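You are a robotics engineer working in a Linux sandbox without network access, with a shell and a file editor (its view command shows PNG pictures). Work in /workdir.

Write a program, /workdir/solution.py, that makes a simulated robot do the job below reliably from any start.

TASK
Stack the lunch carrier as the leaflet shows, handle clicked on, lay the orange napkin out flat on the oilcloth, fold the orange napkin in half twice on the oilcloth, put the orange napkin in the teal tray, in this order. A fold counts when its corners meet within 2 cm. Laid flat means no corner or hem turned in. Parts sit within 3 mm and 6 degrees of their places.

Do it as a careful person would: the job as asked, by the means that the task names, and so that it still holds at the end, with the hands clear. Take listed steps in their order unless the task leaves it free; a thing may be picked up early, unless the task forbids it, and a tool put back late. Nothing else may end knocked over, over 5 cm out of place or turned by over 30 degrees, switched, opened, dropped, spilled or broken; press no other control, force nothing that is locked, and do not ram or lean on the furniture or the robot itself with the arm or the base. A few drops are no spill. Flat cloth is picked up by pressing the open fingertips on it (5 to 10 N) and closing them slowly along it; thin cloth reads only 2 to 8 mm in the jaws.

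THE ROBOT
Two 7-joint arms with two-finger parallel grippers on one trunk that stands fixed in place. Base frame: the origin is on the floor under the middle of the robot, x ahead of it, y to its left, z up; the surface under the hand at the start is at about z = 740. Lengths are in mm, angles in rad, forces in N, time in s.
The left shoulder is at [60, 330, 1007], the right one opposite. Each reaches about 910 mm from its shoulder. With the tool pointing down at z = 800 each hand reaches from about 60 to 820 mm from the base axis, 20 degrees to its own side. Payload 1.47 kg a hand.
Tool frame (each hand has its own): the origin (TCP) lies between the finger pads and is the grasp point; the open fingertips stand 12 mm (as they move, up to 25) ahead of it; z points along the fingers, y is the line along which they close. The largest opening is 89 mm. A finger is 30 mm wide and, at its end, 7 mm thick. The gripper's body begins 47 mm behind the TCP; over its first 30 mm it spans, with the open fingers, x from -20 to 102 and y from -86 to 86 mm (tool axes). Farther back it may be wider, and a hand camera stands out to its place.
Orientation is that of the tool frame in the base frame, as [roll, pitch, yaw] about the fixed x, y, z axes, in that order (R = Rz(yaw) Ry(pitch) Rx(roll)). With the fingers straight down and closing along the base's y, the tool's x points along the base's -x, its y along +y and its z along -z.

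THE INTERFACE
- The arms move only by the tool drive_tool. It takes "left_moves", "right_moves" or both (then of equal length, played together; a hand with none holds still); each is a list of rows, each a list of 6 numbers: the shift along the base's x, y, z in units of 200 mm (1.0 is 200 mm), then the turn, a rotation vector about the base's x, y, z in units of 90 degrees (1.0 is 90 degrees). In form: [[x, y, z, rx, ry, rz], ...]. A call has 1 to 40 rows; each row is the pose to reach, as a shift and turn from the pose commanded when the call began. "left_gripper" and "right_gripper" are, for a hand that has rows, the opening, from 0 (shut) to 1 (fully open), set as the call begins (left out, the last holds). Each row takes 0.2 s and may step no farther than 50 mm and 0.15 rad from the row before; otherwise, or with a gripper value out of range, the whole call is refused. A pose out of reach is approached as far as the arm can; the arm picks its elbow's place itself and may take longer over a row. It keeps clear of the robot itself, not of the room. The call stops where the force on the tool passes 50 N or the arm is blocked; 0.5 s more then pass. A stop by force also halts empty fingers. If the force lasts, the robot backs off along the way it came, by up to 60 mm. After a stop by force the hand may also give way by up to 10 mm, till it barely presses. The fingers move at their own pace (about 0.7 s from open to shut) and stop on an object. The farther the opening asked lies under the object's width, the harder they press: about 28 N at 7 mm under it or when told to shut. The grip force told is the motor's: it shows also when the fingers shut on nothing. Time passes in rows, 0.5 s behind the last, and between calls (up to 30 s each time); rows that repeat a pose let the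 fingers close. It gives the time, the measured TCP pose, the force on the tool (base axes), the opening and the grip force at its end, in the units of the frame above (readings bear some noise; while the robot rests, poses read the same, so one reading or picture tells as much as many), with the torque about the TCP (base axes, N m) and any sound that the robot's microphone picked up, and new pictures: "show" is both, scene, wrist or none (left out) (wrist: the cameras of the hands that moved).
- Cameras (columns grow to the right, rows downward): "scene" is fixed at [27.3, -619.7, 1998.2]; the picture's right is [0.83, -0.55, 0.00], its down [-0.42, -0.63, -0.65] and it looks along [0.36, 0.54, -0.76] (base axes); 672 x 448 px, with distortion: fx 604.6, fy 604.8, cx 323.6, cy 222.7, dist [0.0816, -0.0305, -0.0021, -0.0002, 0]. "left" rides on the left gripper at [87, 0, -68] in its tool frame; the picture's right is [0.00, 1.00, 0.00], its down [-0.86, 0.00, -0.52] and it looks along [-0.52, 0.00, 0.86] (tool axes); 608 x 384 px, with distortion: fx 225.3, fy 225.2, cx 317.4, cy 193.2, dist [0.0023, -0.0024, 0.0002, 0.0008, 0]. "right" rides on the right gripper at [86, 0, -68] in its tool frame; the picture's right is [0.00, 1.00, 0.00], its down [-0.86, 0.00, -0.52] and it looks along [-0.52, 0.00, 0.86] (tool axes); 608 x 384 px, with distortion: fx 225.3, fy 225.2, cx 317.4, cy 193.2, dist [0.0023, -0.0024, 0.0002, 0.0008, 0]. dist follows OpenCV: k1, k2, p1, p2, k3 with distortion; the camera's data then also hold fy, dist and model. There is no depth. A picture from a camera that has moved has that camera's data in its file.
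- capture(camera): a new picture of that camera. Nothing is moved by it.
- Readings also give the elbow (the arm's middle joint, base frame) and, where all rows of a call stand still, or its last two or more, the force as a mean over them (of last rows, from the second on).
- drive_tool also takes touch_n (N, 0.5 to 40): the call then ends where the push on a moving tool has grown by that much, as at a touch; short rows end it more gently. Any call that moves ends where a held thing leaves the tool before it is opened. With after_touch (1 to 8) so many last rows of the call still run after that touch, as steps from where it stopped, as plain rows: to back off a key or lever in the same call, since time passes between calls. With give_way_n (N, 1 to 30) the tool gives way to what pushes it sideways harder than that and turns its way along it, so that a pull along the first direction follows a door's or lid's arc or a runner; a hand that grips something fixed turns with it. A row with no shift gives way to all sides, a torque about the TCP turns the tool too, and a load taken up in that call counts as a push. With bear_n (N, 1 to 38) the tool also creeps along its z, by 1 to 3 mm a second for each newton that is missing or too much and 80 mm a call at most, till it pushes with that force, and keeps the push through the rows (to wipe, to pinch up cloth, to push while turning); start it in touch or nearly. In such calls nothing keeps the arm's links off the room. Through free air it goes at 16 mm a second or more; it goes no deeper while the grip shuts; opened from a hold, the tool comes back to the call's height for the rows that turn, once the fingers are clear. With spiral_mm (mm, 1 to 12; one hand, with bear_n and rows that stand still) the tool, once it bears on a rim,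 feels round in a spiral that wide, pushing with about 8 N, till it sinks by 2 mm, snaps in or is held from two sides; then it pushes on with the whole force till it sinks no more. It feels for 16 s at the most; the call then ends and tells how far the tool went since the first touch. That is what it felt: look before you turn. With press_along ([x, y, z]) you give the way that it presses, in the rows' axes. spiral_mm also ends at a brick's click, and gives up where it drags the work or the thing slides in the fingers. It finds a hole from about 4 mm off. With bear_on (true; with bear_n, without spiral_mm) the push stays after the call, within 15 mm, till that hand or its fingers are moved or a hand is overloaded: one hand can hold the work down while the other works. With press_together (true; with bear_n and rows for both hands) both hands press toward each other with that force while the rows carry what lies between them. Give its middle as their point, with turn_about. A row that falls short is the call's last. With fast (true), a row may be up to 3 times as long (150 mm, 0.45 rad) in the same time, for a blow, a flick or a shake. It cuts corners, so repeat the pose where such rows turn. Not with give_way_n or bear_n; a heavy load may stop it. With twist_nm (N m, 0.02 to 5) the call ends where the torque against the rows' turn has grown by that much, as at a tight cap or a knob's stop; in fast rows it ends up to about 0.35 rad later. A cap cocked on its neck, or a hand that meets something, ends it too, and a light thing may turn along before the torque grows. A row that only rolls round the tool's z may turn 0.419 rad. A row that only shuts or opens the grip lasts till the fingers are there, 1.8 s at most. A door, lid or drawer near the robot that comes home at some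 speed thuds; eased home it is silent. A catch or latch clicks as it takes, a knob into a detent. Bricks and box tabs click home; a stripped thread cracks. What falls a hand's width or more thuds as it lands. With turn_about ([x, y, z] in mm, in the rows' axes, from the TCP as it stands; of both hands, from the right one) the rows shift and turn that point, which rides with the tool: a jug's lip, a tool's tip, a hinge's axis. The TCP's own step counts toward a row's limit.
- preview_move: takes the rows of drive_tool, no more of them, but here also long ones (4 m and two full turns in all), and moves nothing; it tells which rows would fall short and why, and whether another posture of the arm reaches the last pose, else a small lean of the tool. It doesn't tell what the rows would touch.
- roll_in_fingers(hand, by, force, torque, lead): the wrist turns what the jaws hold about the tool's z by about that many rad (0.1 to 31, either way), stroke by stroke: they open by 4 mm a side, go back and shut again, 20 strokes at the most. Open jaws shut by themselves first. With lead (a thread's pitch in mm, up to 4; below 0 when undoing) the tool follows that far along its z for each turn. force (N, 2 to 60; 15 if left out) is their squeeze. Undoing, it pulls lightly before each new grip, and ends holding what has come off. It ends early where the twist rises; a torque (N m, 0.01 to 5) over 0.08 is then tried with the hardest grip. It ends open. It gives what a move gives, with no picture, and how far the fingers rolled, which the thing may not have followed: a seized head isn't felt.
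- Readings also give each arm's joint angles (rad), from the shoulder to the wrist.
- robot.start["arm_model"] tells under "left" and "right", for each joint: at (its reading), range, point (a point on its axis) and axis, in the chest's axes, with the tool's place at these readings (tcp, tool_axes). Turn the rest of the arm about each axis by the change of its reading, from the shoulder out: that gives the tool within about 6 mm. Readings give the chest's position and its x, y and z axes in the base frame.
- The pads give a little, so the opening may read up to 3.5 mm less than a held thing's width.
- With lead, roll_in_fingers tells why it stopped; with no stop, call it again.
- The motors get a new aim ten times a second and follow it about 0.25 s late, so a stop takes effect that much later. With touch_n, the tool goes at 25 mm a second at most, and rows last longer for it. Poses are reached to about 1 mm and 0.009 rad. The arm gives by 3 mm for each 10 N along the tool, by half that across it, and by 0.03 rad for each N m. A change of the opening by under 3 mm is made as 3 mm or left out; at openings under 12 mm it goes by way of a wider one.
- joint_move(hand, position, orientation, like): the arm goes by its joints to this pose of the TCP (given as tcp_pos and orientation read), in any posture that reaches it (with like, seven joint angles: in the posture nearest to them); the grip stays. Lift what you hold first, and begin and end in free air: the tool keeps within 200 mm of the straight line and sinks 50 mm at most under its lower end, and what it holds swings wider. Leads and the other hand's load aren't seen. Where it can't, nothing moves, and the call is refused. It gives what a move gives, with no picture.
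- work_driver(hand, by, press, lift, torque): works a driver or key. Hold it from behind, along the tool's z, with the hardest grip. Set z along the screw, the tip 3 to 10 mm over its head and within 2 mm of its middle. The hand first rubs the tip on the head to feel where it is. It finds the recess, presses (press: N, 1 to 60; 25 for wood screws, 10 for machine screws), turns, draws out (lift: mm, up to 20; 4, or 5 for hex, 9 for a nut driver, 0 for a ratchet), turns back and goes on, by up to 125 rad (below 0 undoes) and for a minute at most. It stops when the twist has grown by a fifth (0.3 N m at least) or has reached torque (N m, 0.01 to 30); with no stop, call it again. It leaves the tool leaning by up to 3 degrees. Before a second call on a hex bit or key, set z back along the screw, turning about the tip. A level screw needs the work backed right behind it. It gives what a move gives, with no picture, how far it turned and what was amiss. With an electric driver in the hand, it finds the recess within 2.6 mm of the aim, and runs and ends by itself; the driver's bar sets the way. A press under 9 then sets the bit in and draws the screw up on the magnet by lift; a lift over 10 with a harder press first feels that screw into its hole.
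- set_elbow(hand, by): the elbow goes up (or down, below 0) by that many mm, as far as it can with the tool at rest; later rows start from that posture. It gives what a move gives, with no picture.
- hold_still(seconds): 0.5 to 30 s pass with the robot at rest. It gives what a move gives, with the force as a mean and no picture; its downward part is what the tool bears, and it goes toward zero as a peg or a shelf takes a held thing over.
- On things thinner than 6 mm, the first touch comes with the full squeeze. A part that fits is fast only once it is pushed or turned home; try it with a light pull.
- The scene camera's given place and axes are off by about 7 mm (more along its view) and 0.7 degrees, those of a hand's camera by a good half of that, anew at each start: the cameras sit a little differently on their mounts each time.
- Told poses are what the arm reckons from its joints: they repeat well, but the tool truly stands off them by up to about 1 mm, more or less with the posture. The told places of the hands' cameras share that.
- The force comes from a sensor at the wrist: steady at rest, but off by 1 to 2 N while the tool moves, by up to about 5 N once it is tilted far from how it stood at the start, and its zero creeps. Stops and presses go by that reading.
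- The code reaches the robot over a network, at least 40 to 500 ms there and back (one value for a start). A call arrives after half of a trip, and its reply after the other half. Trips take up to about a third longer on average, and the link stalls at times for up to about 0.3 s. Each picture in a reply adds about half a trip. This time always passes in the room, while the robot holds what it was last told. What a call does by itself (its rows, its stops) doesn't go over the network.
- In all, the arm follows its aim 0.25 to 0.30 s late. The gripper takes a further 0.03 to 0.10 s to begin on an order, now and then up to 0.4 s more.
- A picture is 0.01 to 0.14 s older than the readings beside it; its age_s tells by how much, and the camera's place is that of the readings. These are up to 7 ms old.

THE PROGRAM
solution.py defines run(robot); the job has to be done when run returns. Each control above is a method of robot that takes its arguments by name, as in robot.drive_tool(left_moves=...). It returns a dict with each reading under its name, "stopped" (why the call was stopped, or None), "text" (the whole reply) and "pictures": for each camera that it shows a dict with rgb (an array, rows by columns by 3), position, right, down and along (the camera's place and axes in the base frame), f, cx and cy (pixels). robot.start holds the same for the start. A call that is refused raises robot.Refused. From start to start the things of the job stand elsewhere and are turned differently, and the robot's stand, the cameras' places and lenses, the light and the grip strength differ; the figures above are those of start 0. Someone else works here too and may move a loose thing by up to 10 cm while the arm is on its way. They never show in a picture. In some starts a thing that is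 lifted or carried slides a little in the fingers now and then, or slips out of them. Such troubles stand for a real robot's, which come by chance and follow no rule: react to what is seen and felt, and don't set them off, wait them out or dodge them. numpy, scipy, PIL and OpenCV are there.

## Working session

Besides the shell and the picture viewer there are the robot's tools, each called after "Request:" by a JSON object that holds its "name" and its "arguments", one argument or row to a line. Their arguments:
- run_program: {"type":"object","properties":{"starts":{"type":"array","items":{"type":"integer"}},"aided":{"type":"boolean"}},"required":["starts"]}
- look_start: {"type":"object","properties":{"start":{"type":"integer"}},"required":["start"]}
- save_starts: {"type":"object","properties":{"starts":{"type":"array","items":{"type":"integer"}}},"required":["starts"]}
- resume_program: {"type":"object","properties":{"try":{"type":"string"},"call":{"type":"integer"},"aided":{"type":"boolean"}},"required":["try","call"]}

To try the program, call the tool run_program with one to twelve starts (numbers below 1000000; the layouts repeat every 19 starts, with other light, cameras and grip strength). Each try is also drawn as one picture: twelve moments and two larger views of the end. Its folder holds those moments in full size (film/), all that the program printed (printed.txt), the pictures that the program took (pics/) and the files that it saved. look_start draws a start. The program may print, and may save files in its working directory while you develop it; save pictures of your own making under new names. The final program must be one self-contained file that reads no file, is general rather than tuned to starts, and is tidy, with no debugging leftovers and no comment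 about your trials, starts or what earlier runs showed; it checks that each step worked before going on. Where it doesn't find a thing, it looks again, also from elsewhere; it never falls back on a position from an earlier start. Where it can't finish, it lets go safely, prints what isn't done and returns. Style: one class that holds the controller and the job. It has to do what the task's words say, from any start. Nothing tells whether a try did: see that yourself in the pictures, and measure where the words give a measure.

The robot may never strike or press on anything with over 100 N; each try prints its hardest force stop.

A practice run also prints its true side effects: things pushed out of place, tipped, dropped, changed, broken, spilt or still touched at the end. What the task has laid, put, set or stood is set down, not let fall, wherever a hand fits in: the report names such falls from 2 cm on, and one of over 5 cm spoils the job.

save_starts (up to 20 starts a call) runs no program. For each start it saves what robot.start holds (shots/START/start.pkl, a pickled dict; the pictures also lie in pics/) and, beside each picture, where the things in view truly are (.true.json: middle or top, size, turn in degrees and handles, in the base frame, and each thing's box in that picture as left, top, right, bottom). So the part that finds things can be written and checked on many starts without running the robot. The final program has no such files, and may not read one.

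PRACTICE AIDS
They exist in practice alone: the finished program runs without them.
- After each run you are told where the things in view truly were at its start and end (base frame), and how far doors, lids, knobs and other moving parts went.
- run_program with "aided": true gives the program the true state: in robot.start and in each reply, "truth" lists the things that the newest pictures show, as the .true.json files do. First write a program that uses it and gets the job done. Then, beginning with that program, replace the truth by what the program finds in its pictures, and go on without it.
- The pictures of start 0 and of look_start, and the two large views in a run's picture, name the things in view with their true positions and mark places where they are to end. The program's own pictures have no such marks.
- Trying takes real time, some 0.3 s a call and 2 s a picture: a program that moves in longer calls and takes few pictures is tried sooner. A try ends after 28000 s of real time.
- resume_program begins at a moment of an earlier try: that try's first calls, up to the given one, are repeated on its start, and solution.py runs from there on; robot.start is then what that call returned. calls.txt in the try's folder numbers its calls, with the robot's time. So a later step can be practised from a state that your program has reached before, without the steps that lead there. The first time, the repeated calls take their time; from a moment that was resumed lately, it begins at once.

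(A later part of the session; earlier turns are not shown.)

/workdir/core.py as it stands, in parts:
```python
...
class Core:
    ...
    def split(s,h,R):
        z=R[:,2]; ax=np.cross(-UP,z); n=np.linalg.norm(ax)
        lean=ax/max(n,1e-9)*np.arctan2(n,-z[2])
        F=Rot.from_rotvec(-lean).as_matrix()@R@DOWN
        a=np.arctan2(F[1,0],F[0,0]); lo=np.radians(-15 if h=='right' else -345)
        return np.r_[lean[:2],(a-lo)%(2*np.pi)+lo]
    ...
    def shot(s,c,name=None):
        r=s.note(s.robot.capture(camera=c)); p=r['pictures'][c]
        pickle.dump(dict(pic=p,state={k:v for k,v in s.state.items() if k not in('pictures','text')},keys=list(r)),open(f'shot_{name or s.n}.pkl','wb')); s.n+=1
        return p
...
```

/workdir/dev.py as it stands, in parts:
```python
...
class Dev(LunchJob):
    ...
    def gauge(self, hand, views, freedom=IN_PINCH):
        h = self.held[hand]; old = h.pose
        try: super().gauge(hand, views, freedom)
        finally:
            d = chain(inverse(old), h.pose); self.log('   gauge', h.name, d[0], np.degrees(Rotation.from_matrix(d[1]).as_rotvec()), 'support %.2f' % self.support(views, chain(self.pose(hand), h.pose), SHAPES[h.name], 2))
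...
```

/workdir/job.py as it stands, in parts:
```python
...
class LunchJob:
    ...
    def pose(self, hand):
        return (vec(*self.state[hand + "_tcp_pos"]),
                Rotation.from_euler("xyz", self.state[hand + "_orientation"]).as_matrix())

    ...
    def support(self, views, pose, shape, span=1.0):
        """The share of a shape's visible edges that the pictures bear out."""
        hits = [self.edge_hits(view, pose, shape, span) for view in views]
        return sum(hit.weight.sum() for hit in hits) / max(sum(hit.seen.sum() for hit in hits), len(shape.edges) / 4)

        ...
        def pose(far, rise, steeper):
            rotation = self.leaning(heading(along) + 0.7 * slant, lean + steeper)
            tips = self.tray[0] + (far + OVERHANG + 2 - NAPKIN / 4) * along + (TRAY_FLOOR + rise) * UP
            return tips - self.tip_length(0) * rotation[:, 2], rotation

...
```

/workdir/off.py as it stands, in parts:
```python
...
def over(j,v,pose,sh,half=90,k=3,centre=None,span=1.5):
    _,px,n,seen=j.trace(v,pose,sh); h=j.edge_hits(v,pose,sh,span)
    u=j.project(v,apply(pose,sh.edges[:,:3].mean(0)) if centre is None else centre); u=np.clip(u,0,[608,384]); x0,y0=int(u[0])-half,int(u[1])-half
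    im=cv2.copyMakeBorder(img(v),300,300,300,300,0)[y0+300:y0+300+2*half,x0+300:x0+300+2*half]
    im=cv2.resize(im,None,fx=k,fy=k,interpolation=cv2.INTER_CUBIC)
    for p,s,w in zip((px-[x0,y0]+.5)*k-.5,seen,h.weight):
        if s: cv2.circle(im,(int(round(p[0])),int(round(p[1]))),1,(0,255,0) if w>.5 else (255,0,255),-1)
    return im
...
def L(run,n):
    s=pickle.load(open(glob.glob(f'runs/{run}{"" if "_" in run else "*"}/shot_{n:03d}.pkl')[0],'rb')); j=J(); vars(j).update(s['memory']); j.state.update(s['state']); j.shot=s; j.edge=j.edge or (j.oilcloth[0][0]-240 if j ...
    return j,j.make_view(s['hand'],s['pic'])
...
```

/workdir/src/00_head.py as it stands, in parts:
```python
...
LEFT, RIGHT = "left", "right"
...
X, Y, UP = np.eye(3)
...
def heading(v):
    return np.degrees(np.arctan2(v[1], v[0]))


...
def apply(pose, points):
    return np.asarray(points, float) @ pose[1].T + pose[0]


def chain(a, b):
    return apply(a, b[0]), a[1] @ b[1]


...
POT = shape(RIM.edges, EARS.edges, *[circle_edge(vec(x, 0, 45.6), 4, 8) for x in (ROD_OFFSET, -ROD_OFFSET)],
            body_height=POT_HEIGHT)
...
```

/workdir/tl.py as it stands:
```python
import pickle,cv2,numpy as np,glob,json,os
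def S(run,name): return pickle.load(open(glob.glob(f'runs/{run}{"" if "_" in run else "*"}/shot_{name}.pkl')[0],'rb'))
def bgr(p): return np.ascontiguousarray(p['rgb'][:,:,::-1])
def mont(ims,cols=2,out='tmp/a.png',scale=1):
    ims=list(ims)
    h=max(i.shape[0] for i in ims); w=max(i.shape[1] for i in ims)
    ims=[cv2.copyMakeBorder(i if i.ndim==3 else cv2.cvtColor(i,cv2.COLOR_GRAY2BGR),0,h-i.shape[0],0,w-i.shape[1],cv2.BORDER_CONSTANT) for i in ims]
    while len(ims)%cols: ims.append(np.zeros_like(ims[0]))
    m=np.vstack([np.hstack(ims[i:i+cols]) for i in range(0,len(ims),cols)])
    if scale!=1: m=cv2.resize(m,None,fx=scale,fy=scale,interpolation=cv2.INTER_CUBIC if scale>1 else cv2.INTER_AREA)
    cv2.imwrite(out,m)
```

```bash
cd /workdir && cat src/20_camera.py src/30_edges.py
```

```text
    # ---------------------------------------------------------------- pictures

    def make_view(self, hand, picture):
        left, _, right = np.linalg.svd(np.column_stack([picture["right"], picture["down"], picture["along"]]))
        told = vec(*picture["position"]), left @ right
        view = SimpleNamespace(
            hand=hand, told=told, pose=nudged(told, self.mount[hand]), tool=self.pose(hand), gap=self.gap(hand),
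            image=cv2.GaussianBlur(picture["rgb"].astype(np.float32), (0, 0), 0.7), dist=vec(*picture["dist"]),
            matrix=np.array([[picture["f"], 0, picture["cx"]], [0, picture["fy"], picture["cy"]], [0, 0, 1.0]]))
        view.free = self.beside_fingers(view)
        return view

    def look(self, hand):
        return self.make_view(hand, self.robot.capture(camera=hand)["pictures"][hand])

    def lookout(self, hand, target, height, rotation):
        """Tool pose at a height from which the hand's camera looks at a target, as nearly as the arm can."""
        eye, along = rotation @ CAMERA_PLACE, rotation @ CAMERA_ALONG
        return self.within_reach(hand, (target + along * (height + eye[2] - target[2]) / along[2] - eye, rotation))

    def look_at(self, hand, target, height, rotation, **options):
        self.travel(hand, self.lookout(hand, target, height, rotation), **options)
        return self.look(hand)

    @staticmethod
    def project(view, points):
        q = (points - view.pose[0]) @ view.pose[1]
        x, y = (np.clip(q[..., k] / np.maximum(q[..., 2], 1e-3), -2.5, 2.5) for k in (0, 1))
        k1, k2, p1, p2 = view.dist[:4]
        r2 = x * x + y * y
        radial = 1 + k1 * r2 + k2 * r2 * r2
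        bent = np.stack([x * radial + 2 * p1 * x * y + p2 * (r2 + 2 * x * x),
                         y * radial + 2 * p2 * x * y + p1 * (r2 + 2 * y * y)], -1)
        return bent * np.diag(view.matrix)[:2] + view.matrix[:2, 2]

    @staticmethod
    def rays(view, pixels):
        flat = cv2.undistortPoints(np.asarray(pixels, float).reshape(-1, 1, 2), view.matrix, view.dist)[:, 0]
        return unit(np.column_stack([flat, np.ones(len(flat))]) @ view.pose[1].T)

    def on_level(self, view, pixels, z):
        rays = self.rays(view, pixels)
        return view.pose[0] + rays * ((z - view.pose[0][2]) / np.minimum(rays[:, 2:], -1e-3))

    @staticmethod
    def pick(image, pixels):
        """Values of an image at pixels of any array shape; zero outside it."""
        flat = pixels.reshape(-1, 2).astype(np.float32)
        padded = np.pad(flat, ((0, -len(flat) % 256), (0, 0))).reshape(-1, 256, 2)
        values = cv2.remap(image, padded, None, cv2.INTER_LINEAR).reshape(-1, *image.shape[2:])
        return values[:len(flat)].reshape(pixels.shape[:-1] + image.shape[2:])

    def colours(self, view, points):
        """The colours seen toward points, and which of these are in the picture and clear of the fingers."""
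        pixels = self.project(view, points)
        return self.pick(view.image, pixels), self.pick(view.free, pixels) > 0.99

    def gripper_boxes(self, gap):
        """Rough boxes round the fingers and their links, as (x, y, z) ranges in the tool frame."""
        tip, inner = self.tip_length(gap), gap / 2
        boxes = [((-45, 45), (-55, 55), (-240, -88))]
        for side in (1, -1):
            boxes += [((-16, 16), (side * inner, side * (inner + 8)), (tip - 22, tip)),
                      ((-16, 16), (side * inner, side * (inner + 14)), (tip - 45, tip - 22)),
                      ((-20, 20), (side * (inner - 4), side * (inner + 24)), (tip - 62, tip - 45)),
                      ((-20, 20), (0, side * (inner + 42)), (-88, tip - 62))]
        return boxes

    @lru_cache
    def hand_model(self, gap):
        """Boxes round the gripper and its camera, and points all through them."""
        boxes = self.gripper_boxes(gap) + [((70, 103), (-16, 16), (-88, -47)), ((30, 90), (-12, 12), (-130, -80))]
        return np.array(boxes), np.vstack([box_corners(*(np.linspace(a, b, max(int(abs(b - a) / 18), 1) + 2) for a, b in box))
                                           for box in boxes])

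    def beside_fingers(self, view):
        """Mask of the part of a hand's picture that its own gripper leaves free."""
        free = np.ones(view.image.shape[:2], np.uint8)
        for box in self.gripper_boxes(view.gap)[1:] + [((-37, 37), (-40, 40), (-80, -76))]:
            corners = self.project(view, apply(view.tool, box_corners(*box)))
            cv2.fillConvexPoly(free, cv2.convexHull(corners.astype(np.int32)), 0)
        free[-30:] = 0
        return cv2.erode(free, np.ones((7, 7), np.uint8), borderValue=0).astype(np.float32)

    @staticmethod
    def tints(colours):
        """Log ratios of red and of blue to green, and log brightness."""
        log = np.log(colours + 8)
        return log[..., 0] - log[..., 1], log[..., 2] - log[..., 1], log[..., 1]

    def top_view(self, view, z):
        """A level over the table as a grid of spots 2 mm apart, their colours and which of them are in view."""
        spots = grid(np.arange(280, 900, 2), np.arange(-460, 800, 2), z)
        return (spots, *self.colours(view, spots))

    @staticmethod
    def blobs(mask, least):
        """The connected patches of a mask with at least so many cells, the largest first."""
        labels = ndimage.label(ndimage.binary_opening(mask))[0]
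        sizes = np.bincount(labels.ravel())
        return [labels == k for k in np.argsort(-sizes) if k and sizes[k] >= least]

    # ---------------------------------------------------------------- the oilcloth, and the cameras' mounts

    def yellow(self, colours):
        red, blue, light = self.tints(colours)
        return (red > -0.12) & (red < 0.26) & (blue < -0.55 - red) & (light > 4.0)

    def find_dots(self, view):
        """Centres of the oilcloth's dots in a picture."""
        ground = cv2.medianBlur(view.image.astype(np.uint8), 13).astype(np.float32)
        red, blue, _ = self.tints(ground)
        inside = ndimage.binary_erosion((abs(red - 0.07) < 0.22) & (blue < -0.4) & (view.free > 0), iterations=6)
        rise = view.image[..., 2] - ground[..., 2]
        dots = []
        for v, u in zip(*np.nonzero(inside & (rise > 12) & (rise == ndimage.maximum_filter(rise, 9)))):
            patch = rise[v - 6:v + 7, u - 6:u + 7] - 0.4 * rise[v, u]
            labels = ndimage.label(patch > 0)[0]
            blob = labels == labels[6, 6]
            if blob[1:-1, 1:-1].sum() == blob.sum():
                dots.append(vec(u - 6, v - 6) + ndimage.center_of_mass(blob * patch)[::-1])
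        return np.array(dots)

    def camera_from_dots(self, view):
        """The camera's pose in the frame of the dot lattice, and the cells of the dots; None if they are too few."""
        dots = self.find_dots(view)
        if len(dots) < 20:
            return None
        spots = self.on_level(view, dots, TABLE)
        links = (spots[:, None] - spots[None]).reshape(-1, 3)
        links = links[abs(norm(links) - DOT_PITCH.mean()) < 5]
        angle = np.degrees(np.angle(np.sum((links[:, 0] + 1j * links[:, 1]) ** 4))) / 4
        results = []
        for yaw in (angle, angle + 90):
            seed = spots[np.argmin(norm(spots - np.median(spots, 0)))]
            trial = SimpleNamespace(**vars(view))
            trial.pose = chain(inverse((seed, turn(UP, yaw))), view.pose)
            for radius, tolerance in ((100, 9), (150, 6), (400, 5), (400, 1.5)):
                flat = self.on_level(trial, dots, 0)[:, :2]
                cells = np.round(flat / DOT_PITCH)
                good = (norm(flat) < radius) & (norm(flat - cells * DOT_PITCH) < tolerance)
                if good.sum() < 8:
                    break
                points, start = np.column_stack([cells * DOT_PITCH, 0 * cells[:, 0]])[good], trial.pose

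                def misfit(change):
                    trial.pose = nudged(start, change)
                    return (self.project(trial, points) - dots[good]).ravel()

                fit = least_squares(misfit, np.zeros(6), loss="cauchy", f_scale=0.4, x_scale="jac")
                trial.pose = nudged(start, fit.x)
            else:
                results.append((np.median(abs(fit.fun)) * len(dots) / good.sum(), good.sum(), trial.pose, cells[good]))
        best = min(results, key=lambda result: result[0], default=None)
        return best[2:] if best and best[0] < 0.4 and best[1] >= 18 else None

    def solve_mounts(self, sightings):
        """Fit both cameras' mounting errors and the oilcloth's pose to (view, camera pose on the lattice, cells)."""
        def lattice(view, seen, mount):
            return chain(nudged(view.told, mount), inverse(seen))

        def mounts(x):
            return {LEFT: x[:6], RIGHT: x[6:12]}

        def misfit(x):
            errors = [x[:12] / np.tile([10, 10, 10, 0.03, 0.03, 0.03], 2)]
            for view, seen, _ in sightings:
                eye = nudged(view.told, mounts(x)[view.hand])
                tilt = Rotation.from_matrix(turn(UP, -x[14]) @ eye[1] @ seen[1].T)
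                half_turn = turn(UP, 180 * round(tilt.magnitude() / np.pi))
                offset = turn(UP, -x[14]) @ (eye[0] - vec(x[12], x[13], TABLE)) - half_turn @ seen[0]
                errors += [np.r_[wrap(offset[:2], DOT_PITCH), offset[2]] / 0.6,
                           (tilt * Rotation.from_matrix(half_turn)).as_rotvec() / 0.001]
            return np.concatenate(errors)

        first = lattice(*sightings[0][:2], np.zeros(6))
        x = np.r_[np.zeros(12), first[0][:2], wrap(heading(first[1][:, 0]), 180)]
        x = least_squares(misfit, x, loss="soft_l1", f_scale=2, x_scale="jac").x
        self.mount = mounts(x)
        frame = vec(x[12], x[13], TABLE), turn(UP, x[14])
        cells = np.vstack([
            np.round(apply(chain(inverse(frame), lattice(view, seen, self.mount[view.hand])),
                           np.column_stack([own * DOT_PITCH, 0 * own[:, 0]]))[:, :2] / DOT_PITCH)
            for view, seen, own in sightings])
        middle = [max(range(-8, 9), key=lambda k: np.sum(abs(column - k) <= 4)) for column in cells.T]
        self.oilcloth = apply(frame, np.r_[middle * DOT_PITCH, 0]), frame[1]

    def calibrate(self):
        """Find the oilcloth and learn from its dots how the cameras sit on the hands."""
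        self.move_both({hand: [(at_height(self.pose(hand)[0], SAFE_HEIGHT + 30), facing(180))] for hand in OTHER},
                       {hand: 0 for hand in OTHER})
        for target in (vec(540, 300, TABLE), vec(540, 100, TABLE), vec(540, 520, TABLE)):
            spots, colours, seen = self.top_view(self.look_at(LEFT, target, 1060, facing(180, 20)), TABLE)
            cloth = self.blobs(self.yellow(colours) & seen, 10000)
            if cloth:
                break
        else:
            raise RuntimeError("the oilcloth wasn't found")
        middle, sightings = spots[cloth[0]].mean(0), []
        for hand, views in CALIBRATION_VIEWS.items():
            for x, y, yaw, pitch in views:
                view = self.look_at(hand, middle + (x, y, 0), SAFE_HEIGHT, facing(yaw, pitch))
                seen = self.camera_from_dots(view)
                if seen:
                    sightings.append((view, *seen))
                if sum(sighting[0].hand == hand for sighting in sightings) == 3:
                    break
            if hand == LEFT:
                self.park(hand)
        if {sighting[0].hand for sighting in sightings} != {LEFT, RIGHT}:
            raise RuntimeError("the oilcloth's dots couldn't be made out")
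        self.solve_mounts(sightings)

    # ---------------------------------------------------------------- fitting shapes to pictures

    def trace(self, view, pose, shape):
        """Where the camera sees a shape's edges: their points in its frame, pixels, outward normals and visibility."""
        points, tangents, width, height, end = shape.edges[:, :15].reshape(-1, 5, 3).transpose(1, 0, 2)
        eye = apply(inverse(pose), view.pose[0])
        across = np.cross(unit(points - eye), tangents)
        outward = unit(across) * np.where((across * end).sum(1) < 0, -1, 1)[:, None]
        points = points + outward * shape.edges[:, 15:16] + sum(
            half * np.sign((half * outward).sum(1))[:, None] for half in (width, height))
        pixels, ahead, outside = (self.project(view, apply(pose, points + step)) for step in (0, tangents, outward))
        normals = unit(ahead - pixels)[:, ::-1] * [-1, 1]
        normals *= np.sign((normals * (outside - pixels)).sum(1))[:, None]
        sight = points[:, None] + unit(eye - points)[:, None] * np.arange(4, 200, 6)[:, None]
        hidden = ((norm(sight[..., :2]) < POT_RADIUS + 1) & (sight[..., 2] < shape.body_height)).any(1)
        side_on = ~end.any(1) | (abs((across * end).sum(1)) > 0.6)
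        return points, pixels, normals, side_on & ~hidden & (self.pick(view.free, pixels) > 0.99)

    def edge_hits(self, view, pose, shape, span):
        """For each edge sample, the best matching pixel within span of it and how well it matches."""
        points, pixels, normals, seen = self.trace(view, pose, shape)
        offsets = np.arange(-span - 1, span + 1.1, 0.5)
        lines = pixels[:, None] + normals[:, None] * offsets[:, None]
        profiles = sum(self.pick(view.image, lines + normals[:, None, ::-1] * [-k, k]) for k in (-1, 0, 1)) / 3
        slopes = (profiles[:, 2:] - profiles[:, :-2]) / (profiles.mean((1, 2)) + 20)[:, None, None]
        red, blue = (tint[:, 2:] - tint[:, :-2] for tint in self.tints(profiles)[:2])
        strength = np.choose(shape.edges[:, 16:].astype(int),
                             [norm(slopes) / 1.7, slopes[..., 0], -1.5 * red - 0.7 * blue, red])
        before, peak, after = strength[:, :-2], strength[:, 1:-1], strength[:, 2:]
        merit = np.maximum(peak, 0) * (peak >= before) * (peak >= after)
        best = np.arange(len(merit)), np.argmax(merit * np.exp(-0.7 * (offsets[2:-2] / span) ** 2), 1)
        bend = np.minimum(before + after - 2 * peak, -1e-6)[best]
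        offset = offsets[2:-2][best[1]] + 0.25 * np.clip((before - after)[best] / bend, -1, 1)
        return SimpleNamespace(points=points, pixels=pixels + normals * offset[:, None], normals=normals, seen=seen,
                               weight=np.clip((merit[best] - 0.02) / 0.05, 0, 1) * seen)

    def support(self, views, pose, shape, span=1.0):
        """The share of a shape's visible edges that the pictures bear out."""
        hits = [self.edge_hits(view, pose, shape, span) for view in views]
        return sum(hit.weight.sum() for hit in hits) / max(sum(hit.seen.sum() for hit in hits), len(shape.edges) / 4)

    def fit_shape(self, views, pose, shape, freedom=ON_TABLE, spans=(5, 3, 2, 1.5)):
        """Refine a shape's pose; freedom is how far it may be off along and about its own axes."""
        start, x = pose, np.zeros(6)
        scale = np.r_[freedom[:3], np.radians(freedom[3:])]
        for span in spans:
            hits = [self.edge_hits(view, nudged(start, x * scale), shape, span) for view in views]

            def misfit(trial):
                moved = nudged(start, trial * scale)
                return np.concatenate([((self.project(view, apply(moved, hit.points)) - hit.pixels) * hit.normals).sum(1)
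                                       for view, hit in zip(views, hits)])

            for tolerance in (span, span / 2, span / 4):
                errors = misfit(x)
                slopes = np.column_stack([misfit(x + step) - errors for step in 1e-3 * np.eye(6)]) / 1e-3
                weights = np.concatenate([hit.weight for hit in hits]) / (1 + (errors / tolerance) ** 2)
                x = x - np.linalg.solve(slopes.T * weights @ slopes + 2 * np.eye(6), slopes.T * weights @ errors + 2 * x)
        return nudged(start, x * scale)

    def best_turn(self, views, pose, shape, angles):
        """The turn of a shape about its own z axis that the pictures bear out best."""
        poses = [(pose[0], pose[1] @ turn(UP, angle)) for angle in angles]
        scores = [self.support(views, candidate, shape, 1.5) for candidate in poses]
        return poses[np.argmax(ndimage.uniform_filter1d(scores, 3, mode="nearest"))]
```

```bash
cd /workdir && cat dev.py x_full.py build.py lg; W=200 ./lg 048_start45 100 215
```

```text
# ======================================================== development hooks
import pickle, time, traceback
np.set_printoptions(precision=1, suppress=True, linewidth=170)
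class Dev(LunchJob):
    count = 0
    def __init__(self, robot):
        super().__init__(robot); self.logf = open('log.txt', 'w'); self.T = {}; self.calls = 0; self.tag = ''
        self.note_truth(robot.start)
        if MEM:
            import base64
            m, st = pickle.loads(base64.b64decode(MEM)); vars(self).update(m); self.state = {**st, **robot.start}; self.count = 0
    def note_truth(self, r):
        self.T.update({t['name']: t for t in r.get('truth') or []})
    def log(self, *a):
        print(f"[{self.state['time_s']:.0f}]", *a, file=self.logf, flush=True)
    def memory(self):
        return {k: v for k, v in vars(self).items() if k not in ('robot', 'state', 'logf') and not callable(v)}
    def look(self, hand):
        r = self.robot.capture(camera=hand); self.note_truth(r); pic = r['pictures'][hand]
        who = '/'.join(f.name for f in traceback.extract_stack()[-4:-1])
        pickle.dump(dict(pic=pic, hand=hand, who=who, memory=self.memory(), truth=r.get('truth'), state={k: v for k, v in self.state.items() if k not in ('pictures', 'text', 'truth')}), open(f'shot_{self.count:03d}.pkl', 'wb'))
        self.log(f'LOOK {self.count:03d}', hand, who); self.count += 1
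        return self.make_view(hand, pic)
    def scene(self):
        r = self.robot.capture(camera='scene'); self.note_truth(r); return r
    def drive(self, **a):
        s = super().drive(**a); t = self.state
        who = '/'.join([f.name for f in traceback.extract_stack()[:-1] if f.name not in ('move', 'move_both', 'go', 'drive')][-2:])
        for h in (LEFT, RIGHT):
            if h + '_moves' in a:
                self.log(who, h[0], len(a[h + '_moves']), self.pose(h)[0], 'F', self.force(h), 'gap', self.gap(h), {k: v for k, v in a.items() if not k.endswith(('moves', 'gripper'))} or '', 'STOP ' + s.split('hand):')[-1][:60] if s else '', 'j', '[' + ' '.join('%.3f' % a for a in t[h + '_joint angles']) + ']', 'q', np.array(Rotation.from_matrix(self.pose(h)[1]).as_rotvec()).round(3).tolist())
        extra = [l for l in t['text'].splitlines() if not l.startswith(('time_s', 'left_', 'right_', 'chest', 'left joints allow', 'right joints allow', 'stopped in row'))]
        if extra: self.log('   text:', ' | '.join(extra)[:400])
        return s
    def can_follow(self, goals, other_way=False):
        ok = super().can_follow(goals, other_way)
        if not ok or len(goals) > 1: self.log('   preview', ok, self.kind, self.preview[:330].replace('\n', ' | '))
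        return ok
    def rearrange(self, hand, pose):
        a = np.array(self.state[hand + '_joint angles']); super().rearrange(hand, pose); self.log('   rearrange', hand, a, np.array(self.state[hand + '_joint angles']))
    def gauge(self, hand, views, freedom=IN_PINCH):
        h = self.held[hand]; old = h.pose
        try: super().gauge(hand, views, freedom)
        finally:
            d = chain(inverse(old), h.pose); self.log('   gauge', h.name, d[0], np.degrees(Rotation.from_matrix(d[1]).as_rotvec()), 'support %.2f' % self.support(views, chain(self.pose(hand), h.pose), SHAPES[h.name], 2))
    def spot(self, name, view):
        ok = super().spot(name, view); p = self.parts.get(name)
        self.log('   spot', name, ok, *((p[0], '%.1f' % heading(p[1][:, 0]), p[1][:, 2]) if ok else ()))
        return ok
    def tell(self, *names):
        for n in names:
            t = self.T.get(n); print(n, t and (t.get('centre'), t.get('yaw'), t.get('tilt'), t.get('foot_top_z')))
    def track(self, name, view, *a):
        ok = super().track(name, view, *a); p = self.parts[name]; v = self.past_load(view); o = self.shape_of(name)
        self.log('   track', name, ok, p[0], '%.1f' % heading(p[1][:, 0]), 'support %.2f seen %d/%d' % (self.support([v], p, o), self.trace(v, p, o)[3].sum(), len(o.edges)))
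        return ok
    def guard(self, *steps):
        try:
            for step in steps: step()
        except RuntimeError as e:
            print('FAIL', e); self.log('FAIL', e)
    def nap(self, tag='', hand=None, say=True):
        if hand: self.look(hand)
        else: self.scene()
        t = self.T['orange napkin']; c = np.array(t['own_corners'])
        line = f"{tag} {c.astype(int).tolist()} open {t['lies_open']} top {t['top_z']:.0f} gaps {self.gap(LEFT)} {self.gap(RIGHT)}".replace(', ', ',')
        self.log('NAP', line)
        if say: print(line)
        return c
    def cheat(self):
        self.scene(); self.oilcloth = vec(*self.T['oilcloth']['top']), np.eye(3)
    def props(self):
        """obstacles from the truth, as if the carrier were finished"""
        self.scene()
        for n, t in ((CARRIER, 'lunch carrier'), (RED, 'red lunch pot'), (YELLOW, 'yellow lunch pot')):
            self.parts[n] = at_height(self.T[t]['centre'], TABLE), turn(UP, self.T[t]['yaw'] + 180)
        self.stack = [CARRIER, RED, YELLOW, LID, HANDLE, SPOON]
    note = ''; kind = ''
    def rub(self, slides, start, stop, force):
        super().rub(slides, start, stop, force)
        if stop == 0: self.note += ''.join(f" {h[0]}{self.gap(h)}/{np.degrees(np.arcsin(norm(self.tilt(self.pose(h))))):.0f}" for h in slides)
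    def record(self, tag):
        self.scene(); t = self.T['orange napkin']; c = np.array(t['own_corners'])
        self.log('REC', tag, '|', self.kind, '|', self.note, '| open', t['lies_open'], 'top %.0f' % t['top_z'], 'sides', norm(c - np.roll(c, -1, 0)).astype(int).tolist(), '| shot', self.count)
    def attempt(self, step):
        try: return step()
        except (RuntimeError, self.robot.Refused) as e:
            self.note += ' !' + str(e)[:60]; self.log('TROUBLE', e)
            if self.loud: print('Trouble', e)
    loud = True
    def gaps_between(self, tag):
        self.scene(); t = self.T['orange napkin']; c = np.array(t['own_corners'])
        d = sorted(int(norm(a - b)) for a, b in combinations(c, 2))
        line = f"{tag} {self.note} d {d} top {t['top_z']:.0f} open {t['lies_open']} {(c - self.oilcloth[0]).astype(int).tolist()}".replace(', ', ',')
        self.log('FOLD', line); self.note = ''; return line
def run(robot):
    j=Dev(robot); j.loud=False; out=[]; n=[0]
    def wrap_step(name,k):
        f=getattr(j,name)
        def g(c):
            if j.state['time_s']>LIMIT: raise KeyboardInterrupt
            j.note=''; j.kind=name
            try: j.attempt(lambda:f(c))
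            finally:
                if k is None: n[0]+=1; j.record(f'{n[0]}')
                else:
                    bad='!'*('!' in j.note); j.gaps_between(name); p=np.array(j.T['orange napkin']['own_corners']); d=sorted(norm(a-b) for a,b in combinations(p,2))[k]
                    out.append(f"{f'@{n[0]} '*(k==1)}{name[-3:]}:{d:.0f}{bad}"); n[0]=0
        setattr(j,name,g)
    if robot.start.get('truth'):
        for name,k in (('spread',None),('fold_first',1),('fold_second',5),('put_in_tray',5)): wrap_step(name,k)
    pr=j.progress
    def progress(c):
        r=pr(c); s=j.sheet(c); q=j.corners(c)
        j.log('SEEN',r,'share %.2f'%c.share,'flaw',s and round(s.flaw,1),norm(q-np.roll(q,1,0)),'shot',j.count-1); return r
    j.progress=progress
    sc=j.stack_carrier
    def stack(): sc(); out.append(f"carrier@{j.state['time_s']:.0f}{j.note}")
    j.stack_carrier=stack
    try: j.run()
    except KeyboardInterrupt: out.append(f'TIME @{n[0]}')
    except Exception as e: j.log('CRASH',traceback.format_exc()); out.append('crash '+repr(e)[:80])
    print(*out)
LIMIT=1300
import glob,sys,pickle,base64
s=''.join(open(f).read() for f in sorted(glob.glob('src/*.py')))
open('job.py','w').write(s)
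mem='MEM=None\n'
if len(sys.argv)>2:
    run,n=sys.argv[2],int(sys.argv[3]); sh=pickle.load(open(f'runs/{run}/shot_{n:03d}.pkl','rb'))
    mem='MEM=%r\n'%base64.b64encode(pickle.dumps((sh['memory'],sh['state'])))
    t=sh['state']['time_s']; print([l.strip() for l in open(f'runs/{run}/calls.txt') if 'capture' in l and 0<=float(l.split()[1])-t<3], sh['who'])
if len(sys.argv)>1: s+='\n'+open('dev.py').read()+mem+open(sys.argv[1]).read()
open('solution.py','w').write(s)
#!/bin/bash
# lg run from to
grep -v "text: \(left\|right\) joints allow a turn about the tool's z of: \[[-0-9., ]*\]\( | right joints.*\]\)\?$" runs/$1/log.txt | awk -v a=${2:-0} -v b=${3:-99999} '{t=substr($1,2)+0} t>=a&&t<=b' | sed -e 's/  */ /g' -e 's/\[ /[/g' $( [ -z "$J" ] && echo '-e s/.j.\[.*$//' ) | cut -c1-${W:-200}
[104] put_on/lower r 14 [512.2 -79.8 847.1] F [0.7 0.3 -2.3] gap 5.2 {'touch_n': 4} STOP the force on the tool changed by as much as was asked; the
[105] let_go/set_gap r 2 [512.2 -79.8 847.2] F [0.4 0. -0.1] gap 24.1
[107] put_on/let_go r 3 [510.9 -79.5 907.3] F [0.4 0.2 0.1] gap 24.1
[112] look_at/travel r 20 [524.4 -80.4 1039.1] F [0.1 0. 0. ] gap 0.0
[112] LOOK 014 right glance/<genexpr>/look_at
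[112] spot carrier True [565. -80.6 740.1] 89.7 [-0. -0. 1.]
[115] look_at/travel r 6 [660.8 -80.7 1039.7] F [0.1 -0.2 0. ] gap 0.0
[115] LOOK 015 right glance/<genexpr>/look_at
[115] spot yellow pot True [702. -80.5 740.1] 89.7 [0. -0. 1.]
[120] take/travel r 14 [664.5 -43.5 909. ] F [0.3 0.1 -0.1] gap 24.1
[120] LOOK 016 right <lambda>/put_pot/take
[120] track yellow pot True [701.9 -80.6 740.1] 89.9 support 0.98 seen 154/160
[120] spot carrier False
[123] put_pot/take r 5 [664.2 -43.9 829. ] F [0.3 0.1 -0.1] gap 24.1
[126] put_pot/take r 2 [664.5 -43.5 799.2] F [0.2 -0.1 -0.1] gap 24.1 {'touch_n': 6}
[127] take/set_gap r 2 [664.6 -43.4 799.3] F [0.5 0.3 -0.3] gap 5.2
[129] put_pot/take r 2 [663.8 -43.7 813.8] F [0.3 -0.1 -3.1] gap 5.2
[132] line_up/travel r 11 [527.2 -43.8 1001.7] F [0.5 0.1 -3. ] gap 5.2
[132] LOOK 017 right put_pot/put_on/line_up
[132] gauge yellow pot [-3.8 0.1 -8.4] [1.2 4.8 0.6] support 0.71
[132] track carrier True [565.1 -80.6 740.1] 89.7 support 0.88 seen 58/196
[134] put_on/lower r 2 [526.4 -44.9 978. ] F [0.1 0.1 -2.8] gap 5.2
[136] put_on/lower r 4 [526.7 -44.7 963.4] F [1.2 0.5 -2.3] gap 5.2
[140] put_on/lower r 8 [527. -44.5 913.4] F [0.8 -0.1 -1.9] gap 5.2 {'touch_n': 4} STOP the force on the tool changed by as much as was asked; the
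[142] put_on/feel_in r 8 [526.9 -44.5 913.2] F [0.1 0.1 4.5] gap 5.2 {'bear_n': 7, 'press_along': [0, 0, -1]}
[159] put_on/feel_in r 8 [527.6 -43.3 912.4] F [-3.3 -3.4 5. ] gap 5.2 {'bear_n': 7, 'press_along': [0, 0, -1], 'spiral_mm': 3}
[159] text: the right tool went since the first touch: [0.6, 1.0, -0.8]
[162] line_up/travel r 6 [527.5 -43.3 1010. ] F [0.2 0.1 -3.2] gap 5.5
[162] LOOK 018 right put_pot/put_on/line_up
[162] gauge yellow pot [-1.8 0.7 0.9] [1.3 2.1 0.6] support 0.62
[162] track carrier True [565.4 -80.7 740.1] 88.7 support 0.64 seen 39/196
[164] put_on/lower r 2 [528. -45.2 978.3] F [1.1 0. -2.7] gap 5.5
[165] put_on/lower r 4 [527.5 -44.5 962.7] F [1.1 -0.2 -3.3] gap 5.5
[169] put_on/lower r 8 [527.4 -44.9 914.5] F [0.5 0.3 -3.2] gap 5.2 {'touch_n': 4} STOP the force on the tool changed by as much as was asked; the
[171] put_on/feel_in r 8 [527.9 -43.8 913.5] F [-2.3 0.5 4.7] gap 5.2 {'bear_n': 7, 'press_along': [0, 0, -1]}
[189] put_on/feel_in r 8 [526.4 -48.4 908.1] F [1.6 4.5 3.3] gap 5.2 {'bear_n': 7, 'press_along': [0, 0, -1], 'spiral_mm': 3}
[189] text: the right tool went since the first touch: [-1.2, -4.5, -5.5]
[191] line_up/travel r 6 [526.4 -47.4 1008.4] F [0.3 0.1 -3. ] gap 5.2
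[191] LOOK 019 right put_pot/put_on/line_up
[191] gauge yellow pot [-2.3 4.7 1.2] [3.1 3.1 -1.5] support 0.63
[191] track carrier True [563.8 -83.2 740.1] 88.3 support 0.56 seen 40/196
[193] put_on/lower r 2 [526. -49.2 977.1] F [0.2 0.4 -3.1] gap 5.2
[195] put_on/lower r 4 [525.8 -48.9 962.6] F [0.3 1. 0.3] gap 5.2
[196] lower/settle r 2 [525.8 -48.9 962.5] F [0.3 0.9 0.4] gap 5.2
[198] lower/settle r 2 [525.8 -49. 962.5] F [0.4 0.8 0.2] gap 5.2
[199] lower/settle r 2 [525.8 -49. 962.5] F [0.4 0.5 0. ] gap 5.2
[201] put_on/lower r 9 [525.7 -49.3 958.8] F [0.6 0.5 -0.4] gap 5.2 {'touch_n': 4} STOP the force on the tool changed by as much as was asked; the
[203] line_up/travel r 5 [526. -49. 1011.3] F [0.3 0. -3.3] gap 5.2
[203] LOOK 020 right put_pot/put_on/line_up
[203] gauge yellow pot [3.8 0.5 -6.8] [1.3 -4.5 0.3] support 0.93
[203] track carrier False [563.8 -83.2 740.1] 88.3 support 0.06 seen 3/196
[206] park/travel r 12 [464. -298.1 1019.2] F [0.4 0. 0.1] gap 0.0 STOP the held thing left the tool; the commanded pose is now the
[206] TROUBLE the right arm was stopped: stopped in row 6 (right hand): the held thing left the tool; the commanded pose is now the measured one
[209] look_at/travel r 7 [523.8 -82.4 1040.3] F [0.3 0. 0. ] gap 0.0
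[209] LOOK 021 right glance/<genexpr>/look_at
[209] spot carrier False
[214] look_at/travel r 13 [543.6 -48.3 1040. ] F [0. -0.1 0.2] gap 0.0
[214] LOOK 022 right glance/<genexpr>/look_at
[214] spot carrier False
```

```bash
cd /workdir && cat off.py | head -80; grep -h "gauge" runs/04[5-8]*/log.txt | grep -v spoon | awk '{$1="";print}' | sort | uniq | grep "pot" | cut -c1-90 | head -70
```

```text
from tl import *
import subprocess,types,glob as G
open('job.py','w').write(''.join(open(f).read() for f in sorted(G.glob('src/*.py'))))
from job import *
np.set_printoptions(precision=2,suppress=True,linewidth=170)
def J(): return LunchJob(types.SimpleNamespace(start={}))
def VW(j,s,h):
    j.state.update(s['state']); return j.make_view(h,s['pic'])
def img(v): return np.ascontiguousarray(v.image[:,:,::-1]).clip(0,255).astype(np.uint8)
def calib(run):
    j=J(); si=[]
    for n in 'calL0 calL1 calL2 calR0 calR1 calR2 survey car red yel'.split():
        v=VW(j,S(run,n),LEFT if 'L' in n else RIGHT); r=j.camera_from_dots(v)
        if r: si.append((v,*r))
    j.solve_mounts(si); j.si=si; return j
import os
def cal(run):
    f=f'tmp/cal_{run}.pkl'
    if not os.path.exists(f):
        j=calib(run); pickle.dump((j.mount,j.oilcloth),open(f,'wb'))
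    j=J(); j.mount,j.oilcloth=pickle.load(open(f,'rb')); return j
def over(j,v,pose,sh,half=90,k=3,centre=None,span=1.5):
    _,px,n,seen=j.trace(v,pose,sh); h=j.edge_hits(v,pose,sh,span)
    u=j.project(v,apply(pose,sh.edges[:,:3].mean(0)) if centre is None else centre); u=np.clip(u,0,[608,384]); x0,y0=int(u[0])-half,int(u[1])-half
    im=cv2.copyMakeBorder(img(v),300,300,300,300,0)[y0+300:y0+300+2*half,x0+300:x0+300+2*half]
    im=cv2.resize(im,None,fx=k,fy=k,interpolation=cv2.INTER_CUBIC)
    for p,s,w in zip((px-[x0,y0]+.5)*k-.5,seen,h.weight):
        if s: cv2.circle(im,(int(round(p[0])),int(round(p[1]))),1,(0,255,0) if w>.5 else (255,0,255),-1)
    return im
RUNS=[f'007_start{k}' for k in (4,8,12,13,15,16,25,28)]
def TR(run): return pickle.load(open(f'runs/{run}/truth.pkl','rb'))
def L(run,n):
    s=pickle.load(open(glob.glob(f'runs/{run}{"" if "_" in run else "*"}/shot_{n:03d}.pkl')[0],'rb')); j=J(); vars(j).update(s['memory']); j.state.update(s['state']); j.shot=s; j.edge=j.edge or (j.oilcloth[0][0]-240 if j.oilcloth else 300)
    return j,j.make_view(s['hand'],s['pic'])
def film(run,ns,cols=3,scale=1,**k):
    ims=[]
    for n in ns:
        j,v=L(run,n); im=bgr(j.shot['pic']); cv2.putText(im,f"{n} {v.hand[0]} {j.shot['who'][-40:]}",(5,378),0,0.5,(0,0,255),1); ims.append(im)
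    mont(ims,cols,scale=scale,**k)
def top(j,v,x=(280,800),y=(-60,660),outline=True,truth=True,z=TABLE+2):
    spots,col,seen=j.top_view(v,z)
    a=np.ascontiguousarray(col[...,::-1].clip(0,255).astype(np.uint8))
    c=j.cloth_in(v) if outline else None
    if c:
        for p in c.outline[::2]: a[int((p[0]-280)/2),int((p[1]+460)/2)]=(255,0,0)
    a=np.ascontiguousarray(a[(x[0]-280)//2:(x[1]-280)//2,(y[0]+460)//2:(y[1]+460)//2][::-1,::-1])
    t={t['name']:t for t in j.shot.get('truth') or []}.get('orange napkin')
    if truth and t:
        for k,p in enumerate(t['own_corners']):
            u=(int((y[1]-p[1])/2),int((x[1]-p[0])/2)); cv2.circle(a,u,3,(0,255,0),1); cv2.putText(a,str(k),(u[0]+3,u[1]-3),0,0.4,(0,80,0),1)
    return a
def shots(run,key=''):
    out=[]
    for f in sorted(glob.glob(f'runs/{run}/shot_*.pkl')):
        if key in pickle.load(open(f,'rb'))['who']: out.append(int(f[-7:-4]))
    return out
def tops(runs,key,cols=None,scale=1,skip=0,**k):
    rows=[[top(*L(r,n),**k) for n in shots(r,key)[skip:]] for r in runs]
    w=cols or max(map(len,rows)); ims=[]
    for row in rows: ims+=row+[np.zeros((1,1,3),np.uint8)]*(-len(row)%w)
    mont(ims,w,scale=scale)
def crops(run,ns,cols=4,box=(170,130,440,330),scale=1.6):
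    ims=[]
    for n in ns:
        j,v=L(run,n); im=np.ascontiguousarray(bgr(j.shot['pic'])[box[1]:box[3],box[0]:box[2]]); cv2.putText(im,f"{n}{v.hand[0]}",(3,12),0,0.4,(255,0,0),1); ims.append(im)
    mont(ims,cols,scale=scale)
def scenes(run,ns=None,cols=3,box=(130,60,400,330),scale=2):
    fs=sorted(glob.glob(f'runs/{run}/pics/*scene.png')); fs=fs if ns is None else [fs[n] for n in ns]
    mont([cv2.imread(f)[box[1]:box[3],box[0]:box[2]] for f in fs],cols,scale=scale)
def parse(j,v,x=(280,780),y=(20,560),k=1.5,z=TABLE+2,label=''):
    sp=grid(np.arange(x[1],x[0],-2/k),np.arange(y[1],y[0],-2/k),z); col,_=j.colours(v,sp); a=np.ascontiguousarray(col[...,::-1].clip(0,255).astype(np.uint8))
    P=lambda p:(int(round((y[1]-p[1])*k/2)),int(round((x[1]-p[0])*k/2)))
    c=j.cloth_in(v,z)
    if c:
        for p in c.outline[::2]: cv2.circle(a,P(p),0,(255,0,0))
        for n,f in enumerate(j.facets(c)):
            for (i,m),s in f.items():
                cv2.circle(a,P(s[0]),2,(0,0,0),-1)
                for key in ((i+1,m),(i,m+1)):
                    if key in f: cv2.line(a,P(s[0]),P(f[key][0]),[(0,0,0),(160,0,0),(0,120,0),(160,0,160)][n%4])
 gauge red pot [ 0.2 -0.3 -0.6] [ 0.8 -0.2 -0.2] support 0.93
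 gauge red pot [ 0.4 0.7 -0. ] [ 0.5 -0.4 -0.6] support 0.97
 gauge red pot [ 0.8 -0.4 -0.9] [ 0.5 -0.4 0.1] support 0.87
 gauge red pot [-0.1 -0.5 -0.7] [ 0.2 -0.2 0.3] support 0.92
 gauge red pot [-0.1 -1.3 -1.6] [-0. -0. -0.6] support 0.92
 gauge red pot [-0.5 -1. -0.8] [ 0.2 0.5 -0.3] support 0.89
 gauge red pot [-0.8 0.1 -0. ] [ 0.3 -0.2 -0.4] support 0.90
 gauge red pot [-1.1 -0.3 -2. ] [ 0.1 0.1 -0.1] support 0.92
 gauge red pot [-1.2 -1.8 -2.1] [-0.1 -0.1 0.5] support 0.93
 gauge red pot [-1.4 -2.1 -1.7] [-0.7 0.1 -0.1] support 0.92
 gauge red pot [-1.5 -1.8 -1.8] [-0. 0.7 0.2] support 0.90
 gauge red pot [-1.7 -1.8 -1.4] [-0.1 0.4 0.3] support 0.87
 gauge yellow pot [ 0.1 0.1 -3.3] [-0.1 0.2 -0.1] support 0.99
 gauge yellow pot [ 0.2 0.8 -0.7] [0.2 0.4 0.8] support 0.98
 gauge yellow pot [ 0.9 -0.2 -0.7] [-0.2 0. 0. ] support 0.96
 gauge yellow pot [ 3.8 0.5 -6.8] [ 1.3 -4.5 0.3] support 0.93
 gauge yellow pot [-0.1 0.8 -6.5] [ 0.9 0.1 -1.7] support 0.97
 gauge yellow pot [-0.1 1.4 -1. ] [0.1 0.4 0.9] support 0.97
 gauge yellow pot [-0.2 0.6 -0.7] [0.2 0.3 0.7] support 0.97
 gauge yellow pot [-0.3 -0.4 -0.8] [ 0.1 -0.4 -0.1] support 0.96
 gauge yellow pot [-0.3 1.2 -1.1] [0.4 0.7 0.7] support 0.97
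 gauge yellow pot [-0.7 1.9 -0.9] [0.4 0.5 1. ] support 0.95
 gauge yellow pot [-0.8 1. -0.3] [ 0.3 0.4 -1.1] support 0.96
 gauge yellow pot [-1.1 1.3 -1.1] [ 0.4 0.3 -0.4] support 0.97
 gauge yellow pot [-1.8 0.7 0.9] [1.3 2.1 0.6] support 0.62
 gauge yellow pot [-2. 1.2 -1.1] [ 0.2 0.6 -0.7] support 0.98
 gauge yellow pot [-2.3 4.7 1.2] [ 3.1 3.1 -1.5] support 0.63
 gauge yellow pot [-3.8 0.1 -8.4] [1.2 4.8 0.6] support 0.71
```

```bash
cd /workdir && cat > t20.py <<'E'
from off import *
ims=[]
for n in (17,18,19,20):
    j,v=L('048_start45',n); h=j.held[RIGHT]
    t={t['name']:t for t in j.shot.get('truth') or []}.get('yellow lunch pot'); print(t and {k:t[k] for k in t if k in('centre','yaw','tilt','top')})
    p0=chain(j.pose(RIGHT),h.pose); print(' before',p0[0],p0[1][:,2], j.support([v],p0,POT,1.5))
    j.gauge(RIGHT,[v]); p=chain(j.pose(RIGHT),h.pose); print(' after',p[0],apply(p,27*UP),p[1][:,2],heading(p[1][:,0]),j.support([v],p,POT,1.5))
    ims.append(over(j,v,p,POT,half=150,k=2))
mont(ims,2)
E
python t20.py; ls runs/048_start45/film | head -20
```

```text
{'centre': [562.0, -81.0, 955.0], 'yaw': -91.0, 'tilt': 4}
 before [564.11 -80.89 942.19] [ 0. -0.  1.] 0.22462687541529075
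 after [563.92 -84.66 933.82] [564.59 -82.49 960.72] [0.02 0.08 1.  ] 90.30220559139927 0.694469346912629
{'centre': [562.0, -77.0, 959.0], 'yaw': -92.0, 'tilt': 7}
 before [565.06 -79.12 939.77] [ 0. -0.  1.] 0.5057628419664171
 after [564.28 -80.92 940.67] [564.95 -80.05 967.65] [0.02 0.03 1.  ] 89.6708422852656 0.6212765900985054
{'centre': [560.0, -82.0, 959.0], 'yaw': -93.0, 'tilt': 5}
 before [563.31 -84.02 938.6 ] [0.01 0.01 1.  ] 0.42397041978507205
 after [558.6  -86.18 939.85] [560.45 -84.61 966.74] [0.07 0.06 1.  ] 87.02997415002797 0.591187255859375
{'centre': [564.0, -81.0, 963.0], 'yaw': -91.0, 'tilt': 5}
 before [563.34 -82.54 942.59] [ 0.   -0.01  1.  ] 0.5137025166333207
 after [562.91 -78.71 935.83] [563.58 -80.99 962.73] [ 0.02 -0.08  1.  ] 88.42252897676337 0.9302069241883325
00_0s.png
01_24s.png
02_54s.png
03_79s.png
04_104s.png
05_134s.png
06_169s.png
07_222s.png
08_279s.png
09_347s.png
10_432s.png
11_507s.png
```

View /workdir/tmp/a.png

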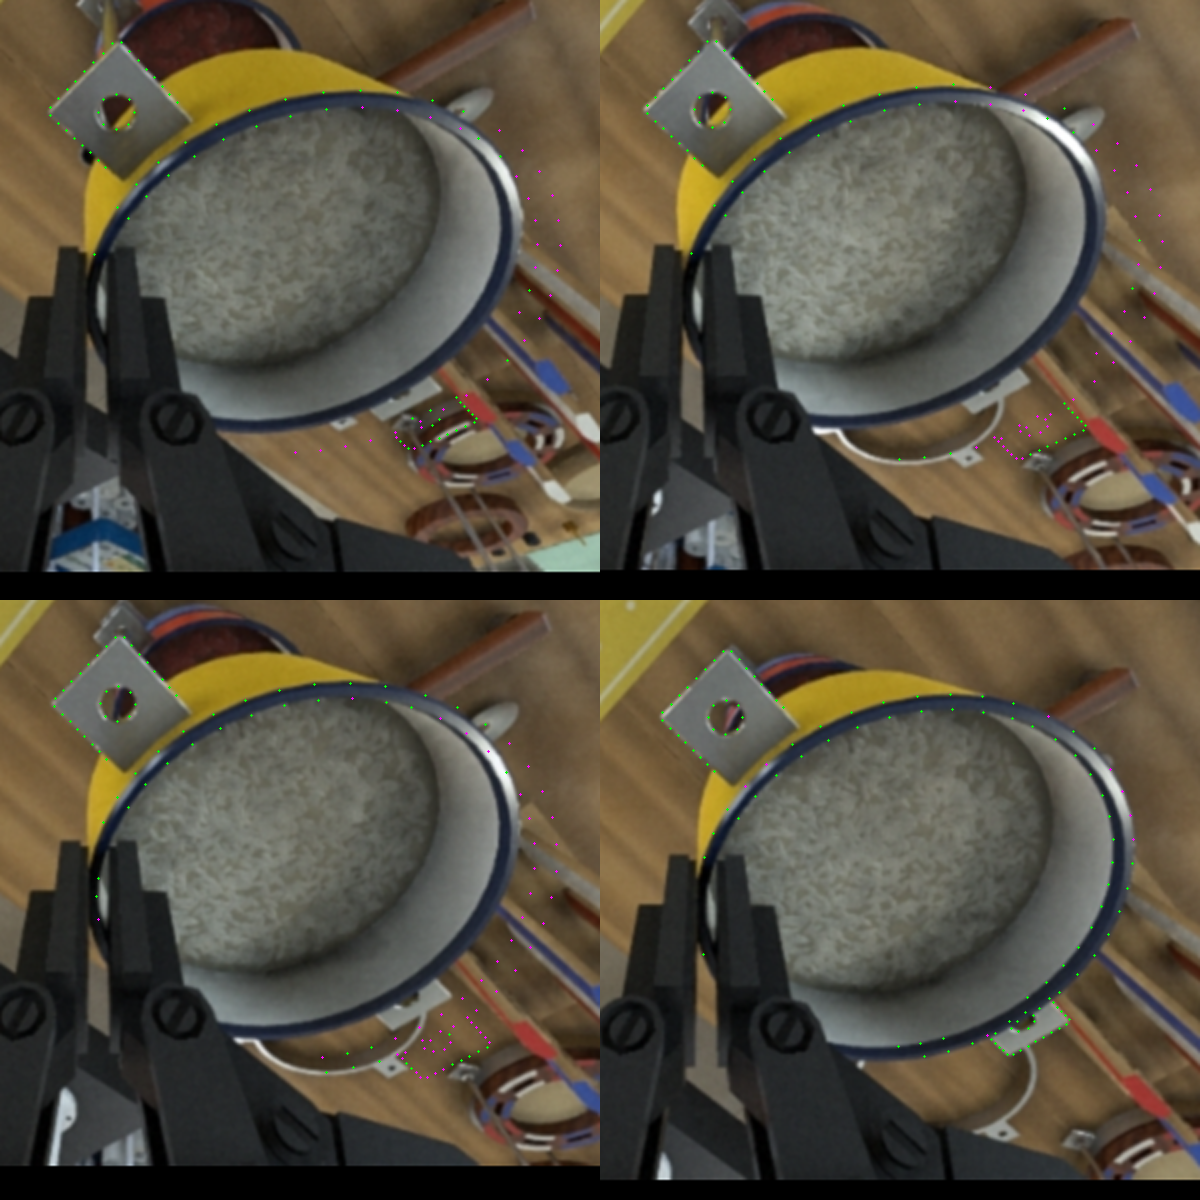

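```bash
cd /workdir && grep -h "gauge" runs/0[2-4]*/log.txt | grep -v "pot" | awk '{$1="";print}' | sort | uniq | awk '{print $2, $NF}' | sort | awk '{a[$1]=a[$1]" "$2} END{for(k in a) print k, a[k]}' | cut -c1-700
grep -H "gauge" runs/0[0-4]*/log.txt | python -c "
import sys,re
for l in sys.stdin:
    m=re.findall(r'\[([-0-9. e+]*)\]',l)
    try:
        a=[float(x) for x in m[1].split()]; b=[float(x) for x in m[2].split()]
    except: continue
    if max(map(abs,a))>3.5 and 'spoon' not in l or max(map(abs,b))>3 and 'spoon' not in l: print(l.strip()[5:130])
"
```

```text
030  attempt/put_spoon/gauge_spoon
031  attempt/put_spoon/gauge_spoon attempt/put_spoon/gauge_spoon
032  attempt/put_spoon/gauge_spoon attempt/put_spoon/gauge_spoon
lid  0.85 0.88 0.91 0.93 0.93 0.93 0.93 0.93 0.93 0.93 0.93
l  0.5] 0.5] 0.5] 0.5] 0.5] 0.5] 0.5] 0.5] 0.5] 0.5] 0.5]
033  attempt/put_spoon/gauge_spoon
035  attempt/put_spoon/gauge_spoon
036  attempt/put_spoon/gauge_spoon
037  attempt/put_spoon/gauge_spoon
spoon  0.85 0.88 0.89 0.93 0.94 0.95 0.95 0.95 0.96 0.96 0.96 0.96 0.96 0.96 0.97 0.97 0.97 0.97 0.97 0.98 0.98 1.00
038  attempt/put_spoon/gauge_spoon
handle  0.91 0.92 0.92 0.98 0.99 0.99 1.00 1.00 1.00 1.00 1.00 1.00
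009_start12/log.txt:[143]    gauge yellow pot [-6.8  3.6  2.1] [-1.3  7.4 -9.9] support 0.54
013_start12/log.txt:[122]    gauge yellow pot [-0.4 -1.7 -5.6] [-0.2  0.4  3.3] support 0.99
041_start37/log.txt:[67]    gauge red pot [ 0.2  0.5 -5.5] [ 1.1 -0.1 -0.3] support 0.95
048_start38/log.txt:[110]    gauge yellow pot [-0.1  0.8 -6.5] [ 0.9  0.1 -1.7] support 0.97
048_start40/log.txt:[175]    gauge handle [-2.5 -0.4 -1.3] [ 0.1  3.2 -0.1] support 0.98
048_start42/log.txt:[177]    gauge handle [-3.6 -0.2 -1.4] [-0.   3.1  0. ] support 1.00
048_start43/log.txt:[171]    gauge handle [-1.7  0.2 -1.3] [ 0.   3.5 -0. ] support 0.99
048_start44/log.txt:[168]    gauge handle [ 0.8 -0.1  1.3] [ 0.  -3.3 -0.1] support 1.00
048_start45/log.txt:[132]    gauge yellow pot [-3.8  0.1 -8.4] [1.2 4.8 0.6] support 0.71
048_start45/log.txt:[191]    gauge yellow pot [-2.3  4.7  1.2] [ 3.1  3.1 -1.5] support 0.63
048_start45/log.txt:[203]    gauge yellow pot [ 3.8  0.5 -6.8] [ 1.3 -4.5  0.3] support 0.93
048_start46/log.txt:[179]    gauge handle [-3.2 -0.1 -1.4] [ 0.1  3.4 -0.1] support 0.91
048_start49/log.txt:[220]    gauge handle [-2.2  0.1 -1.3] [0.  3.2 0. ] support 0.92
```

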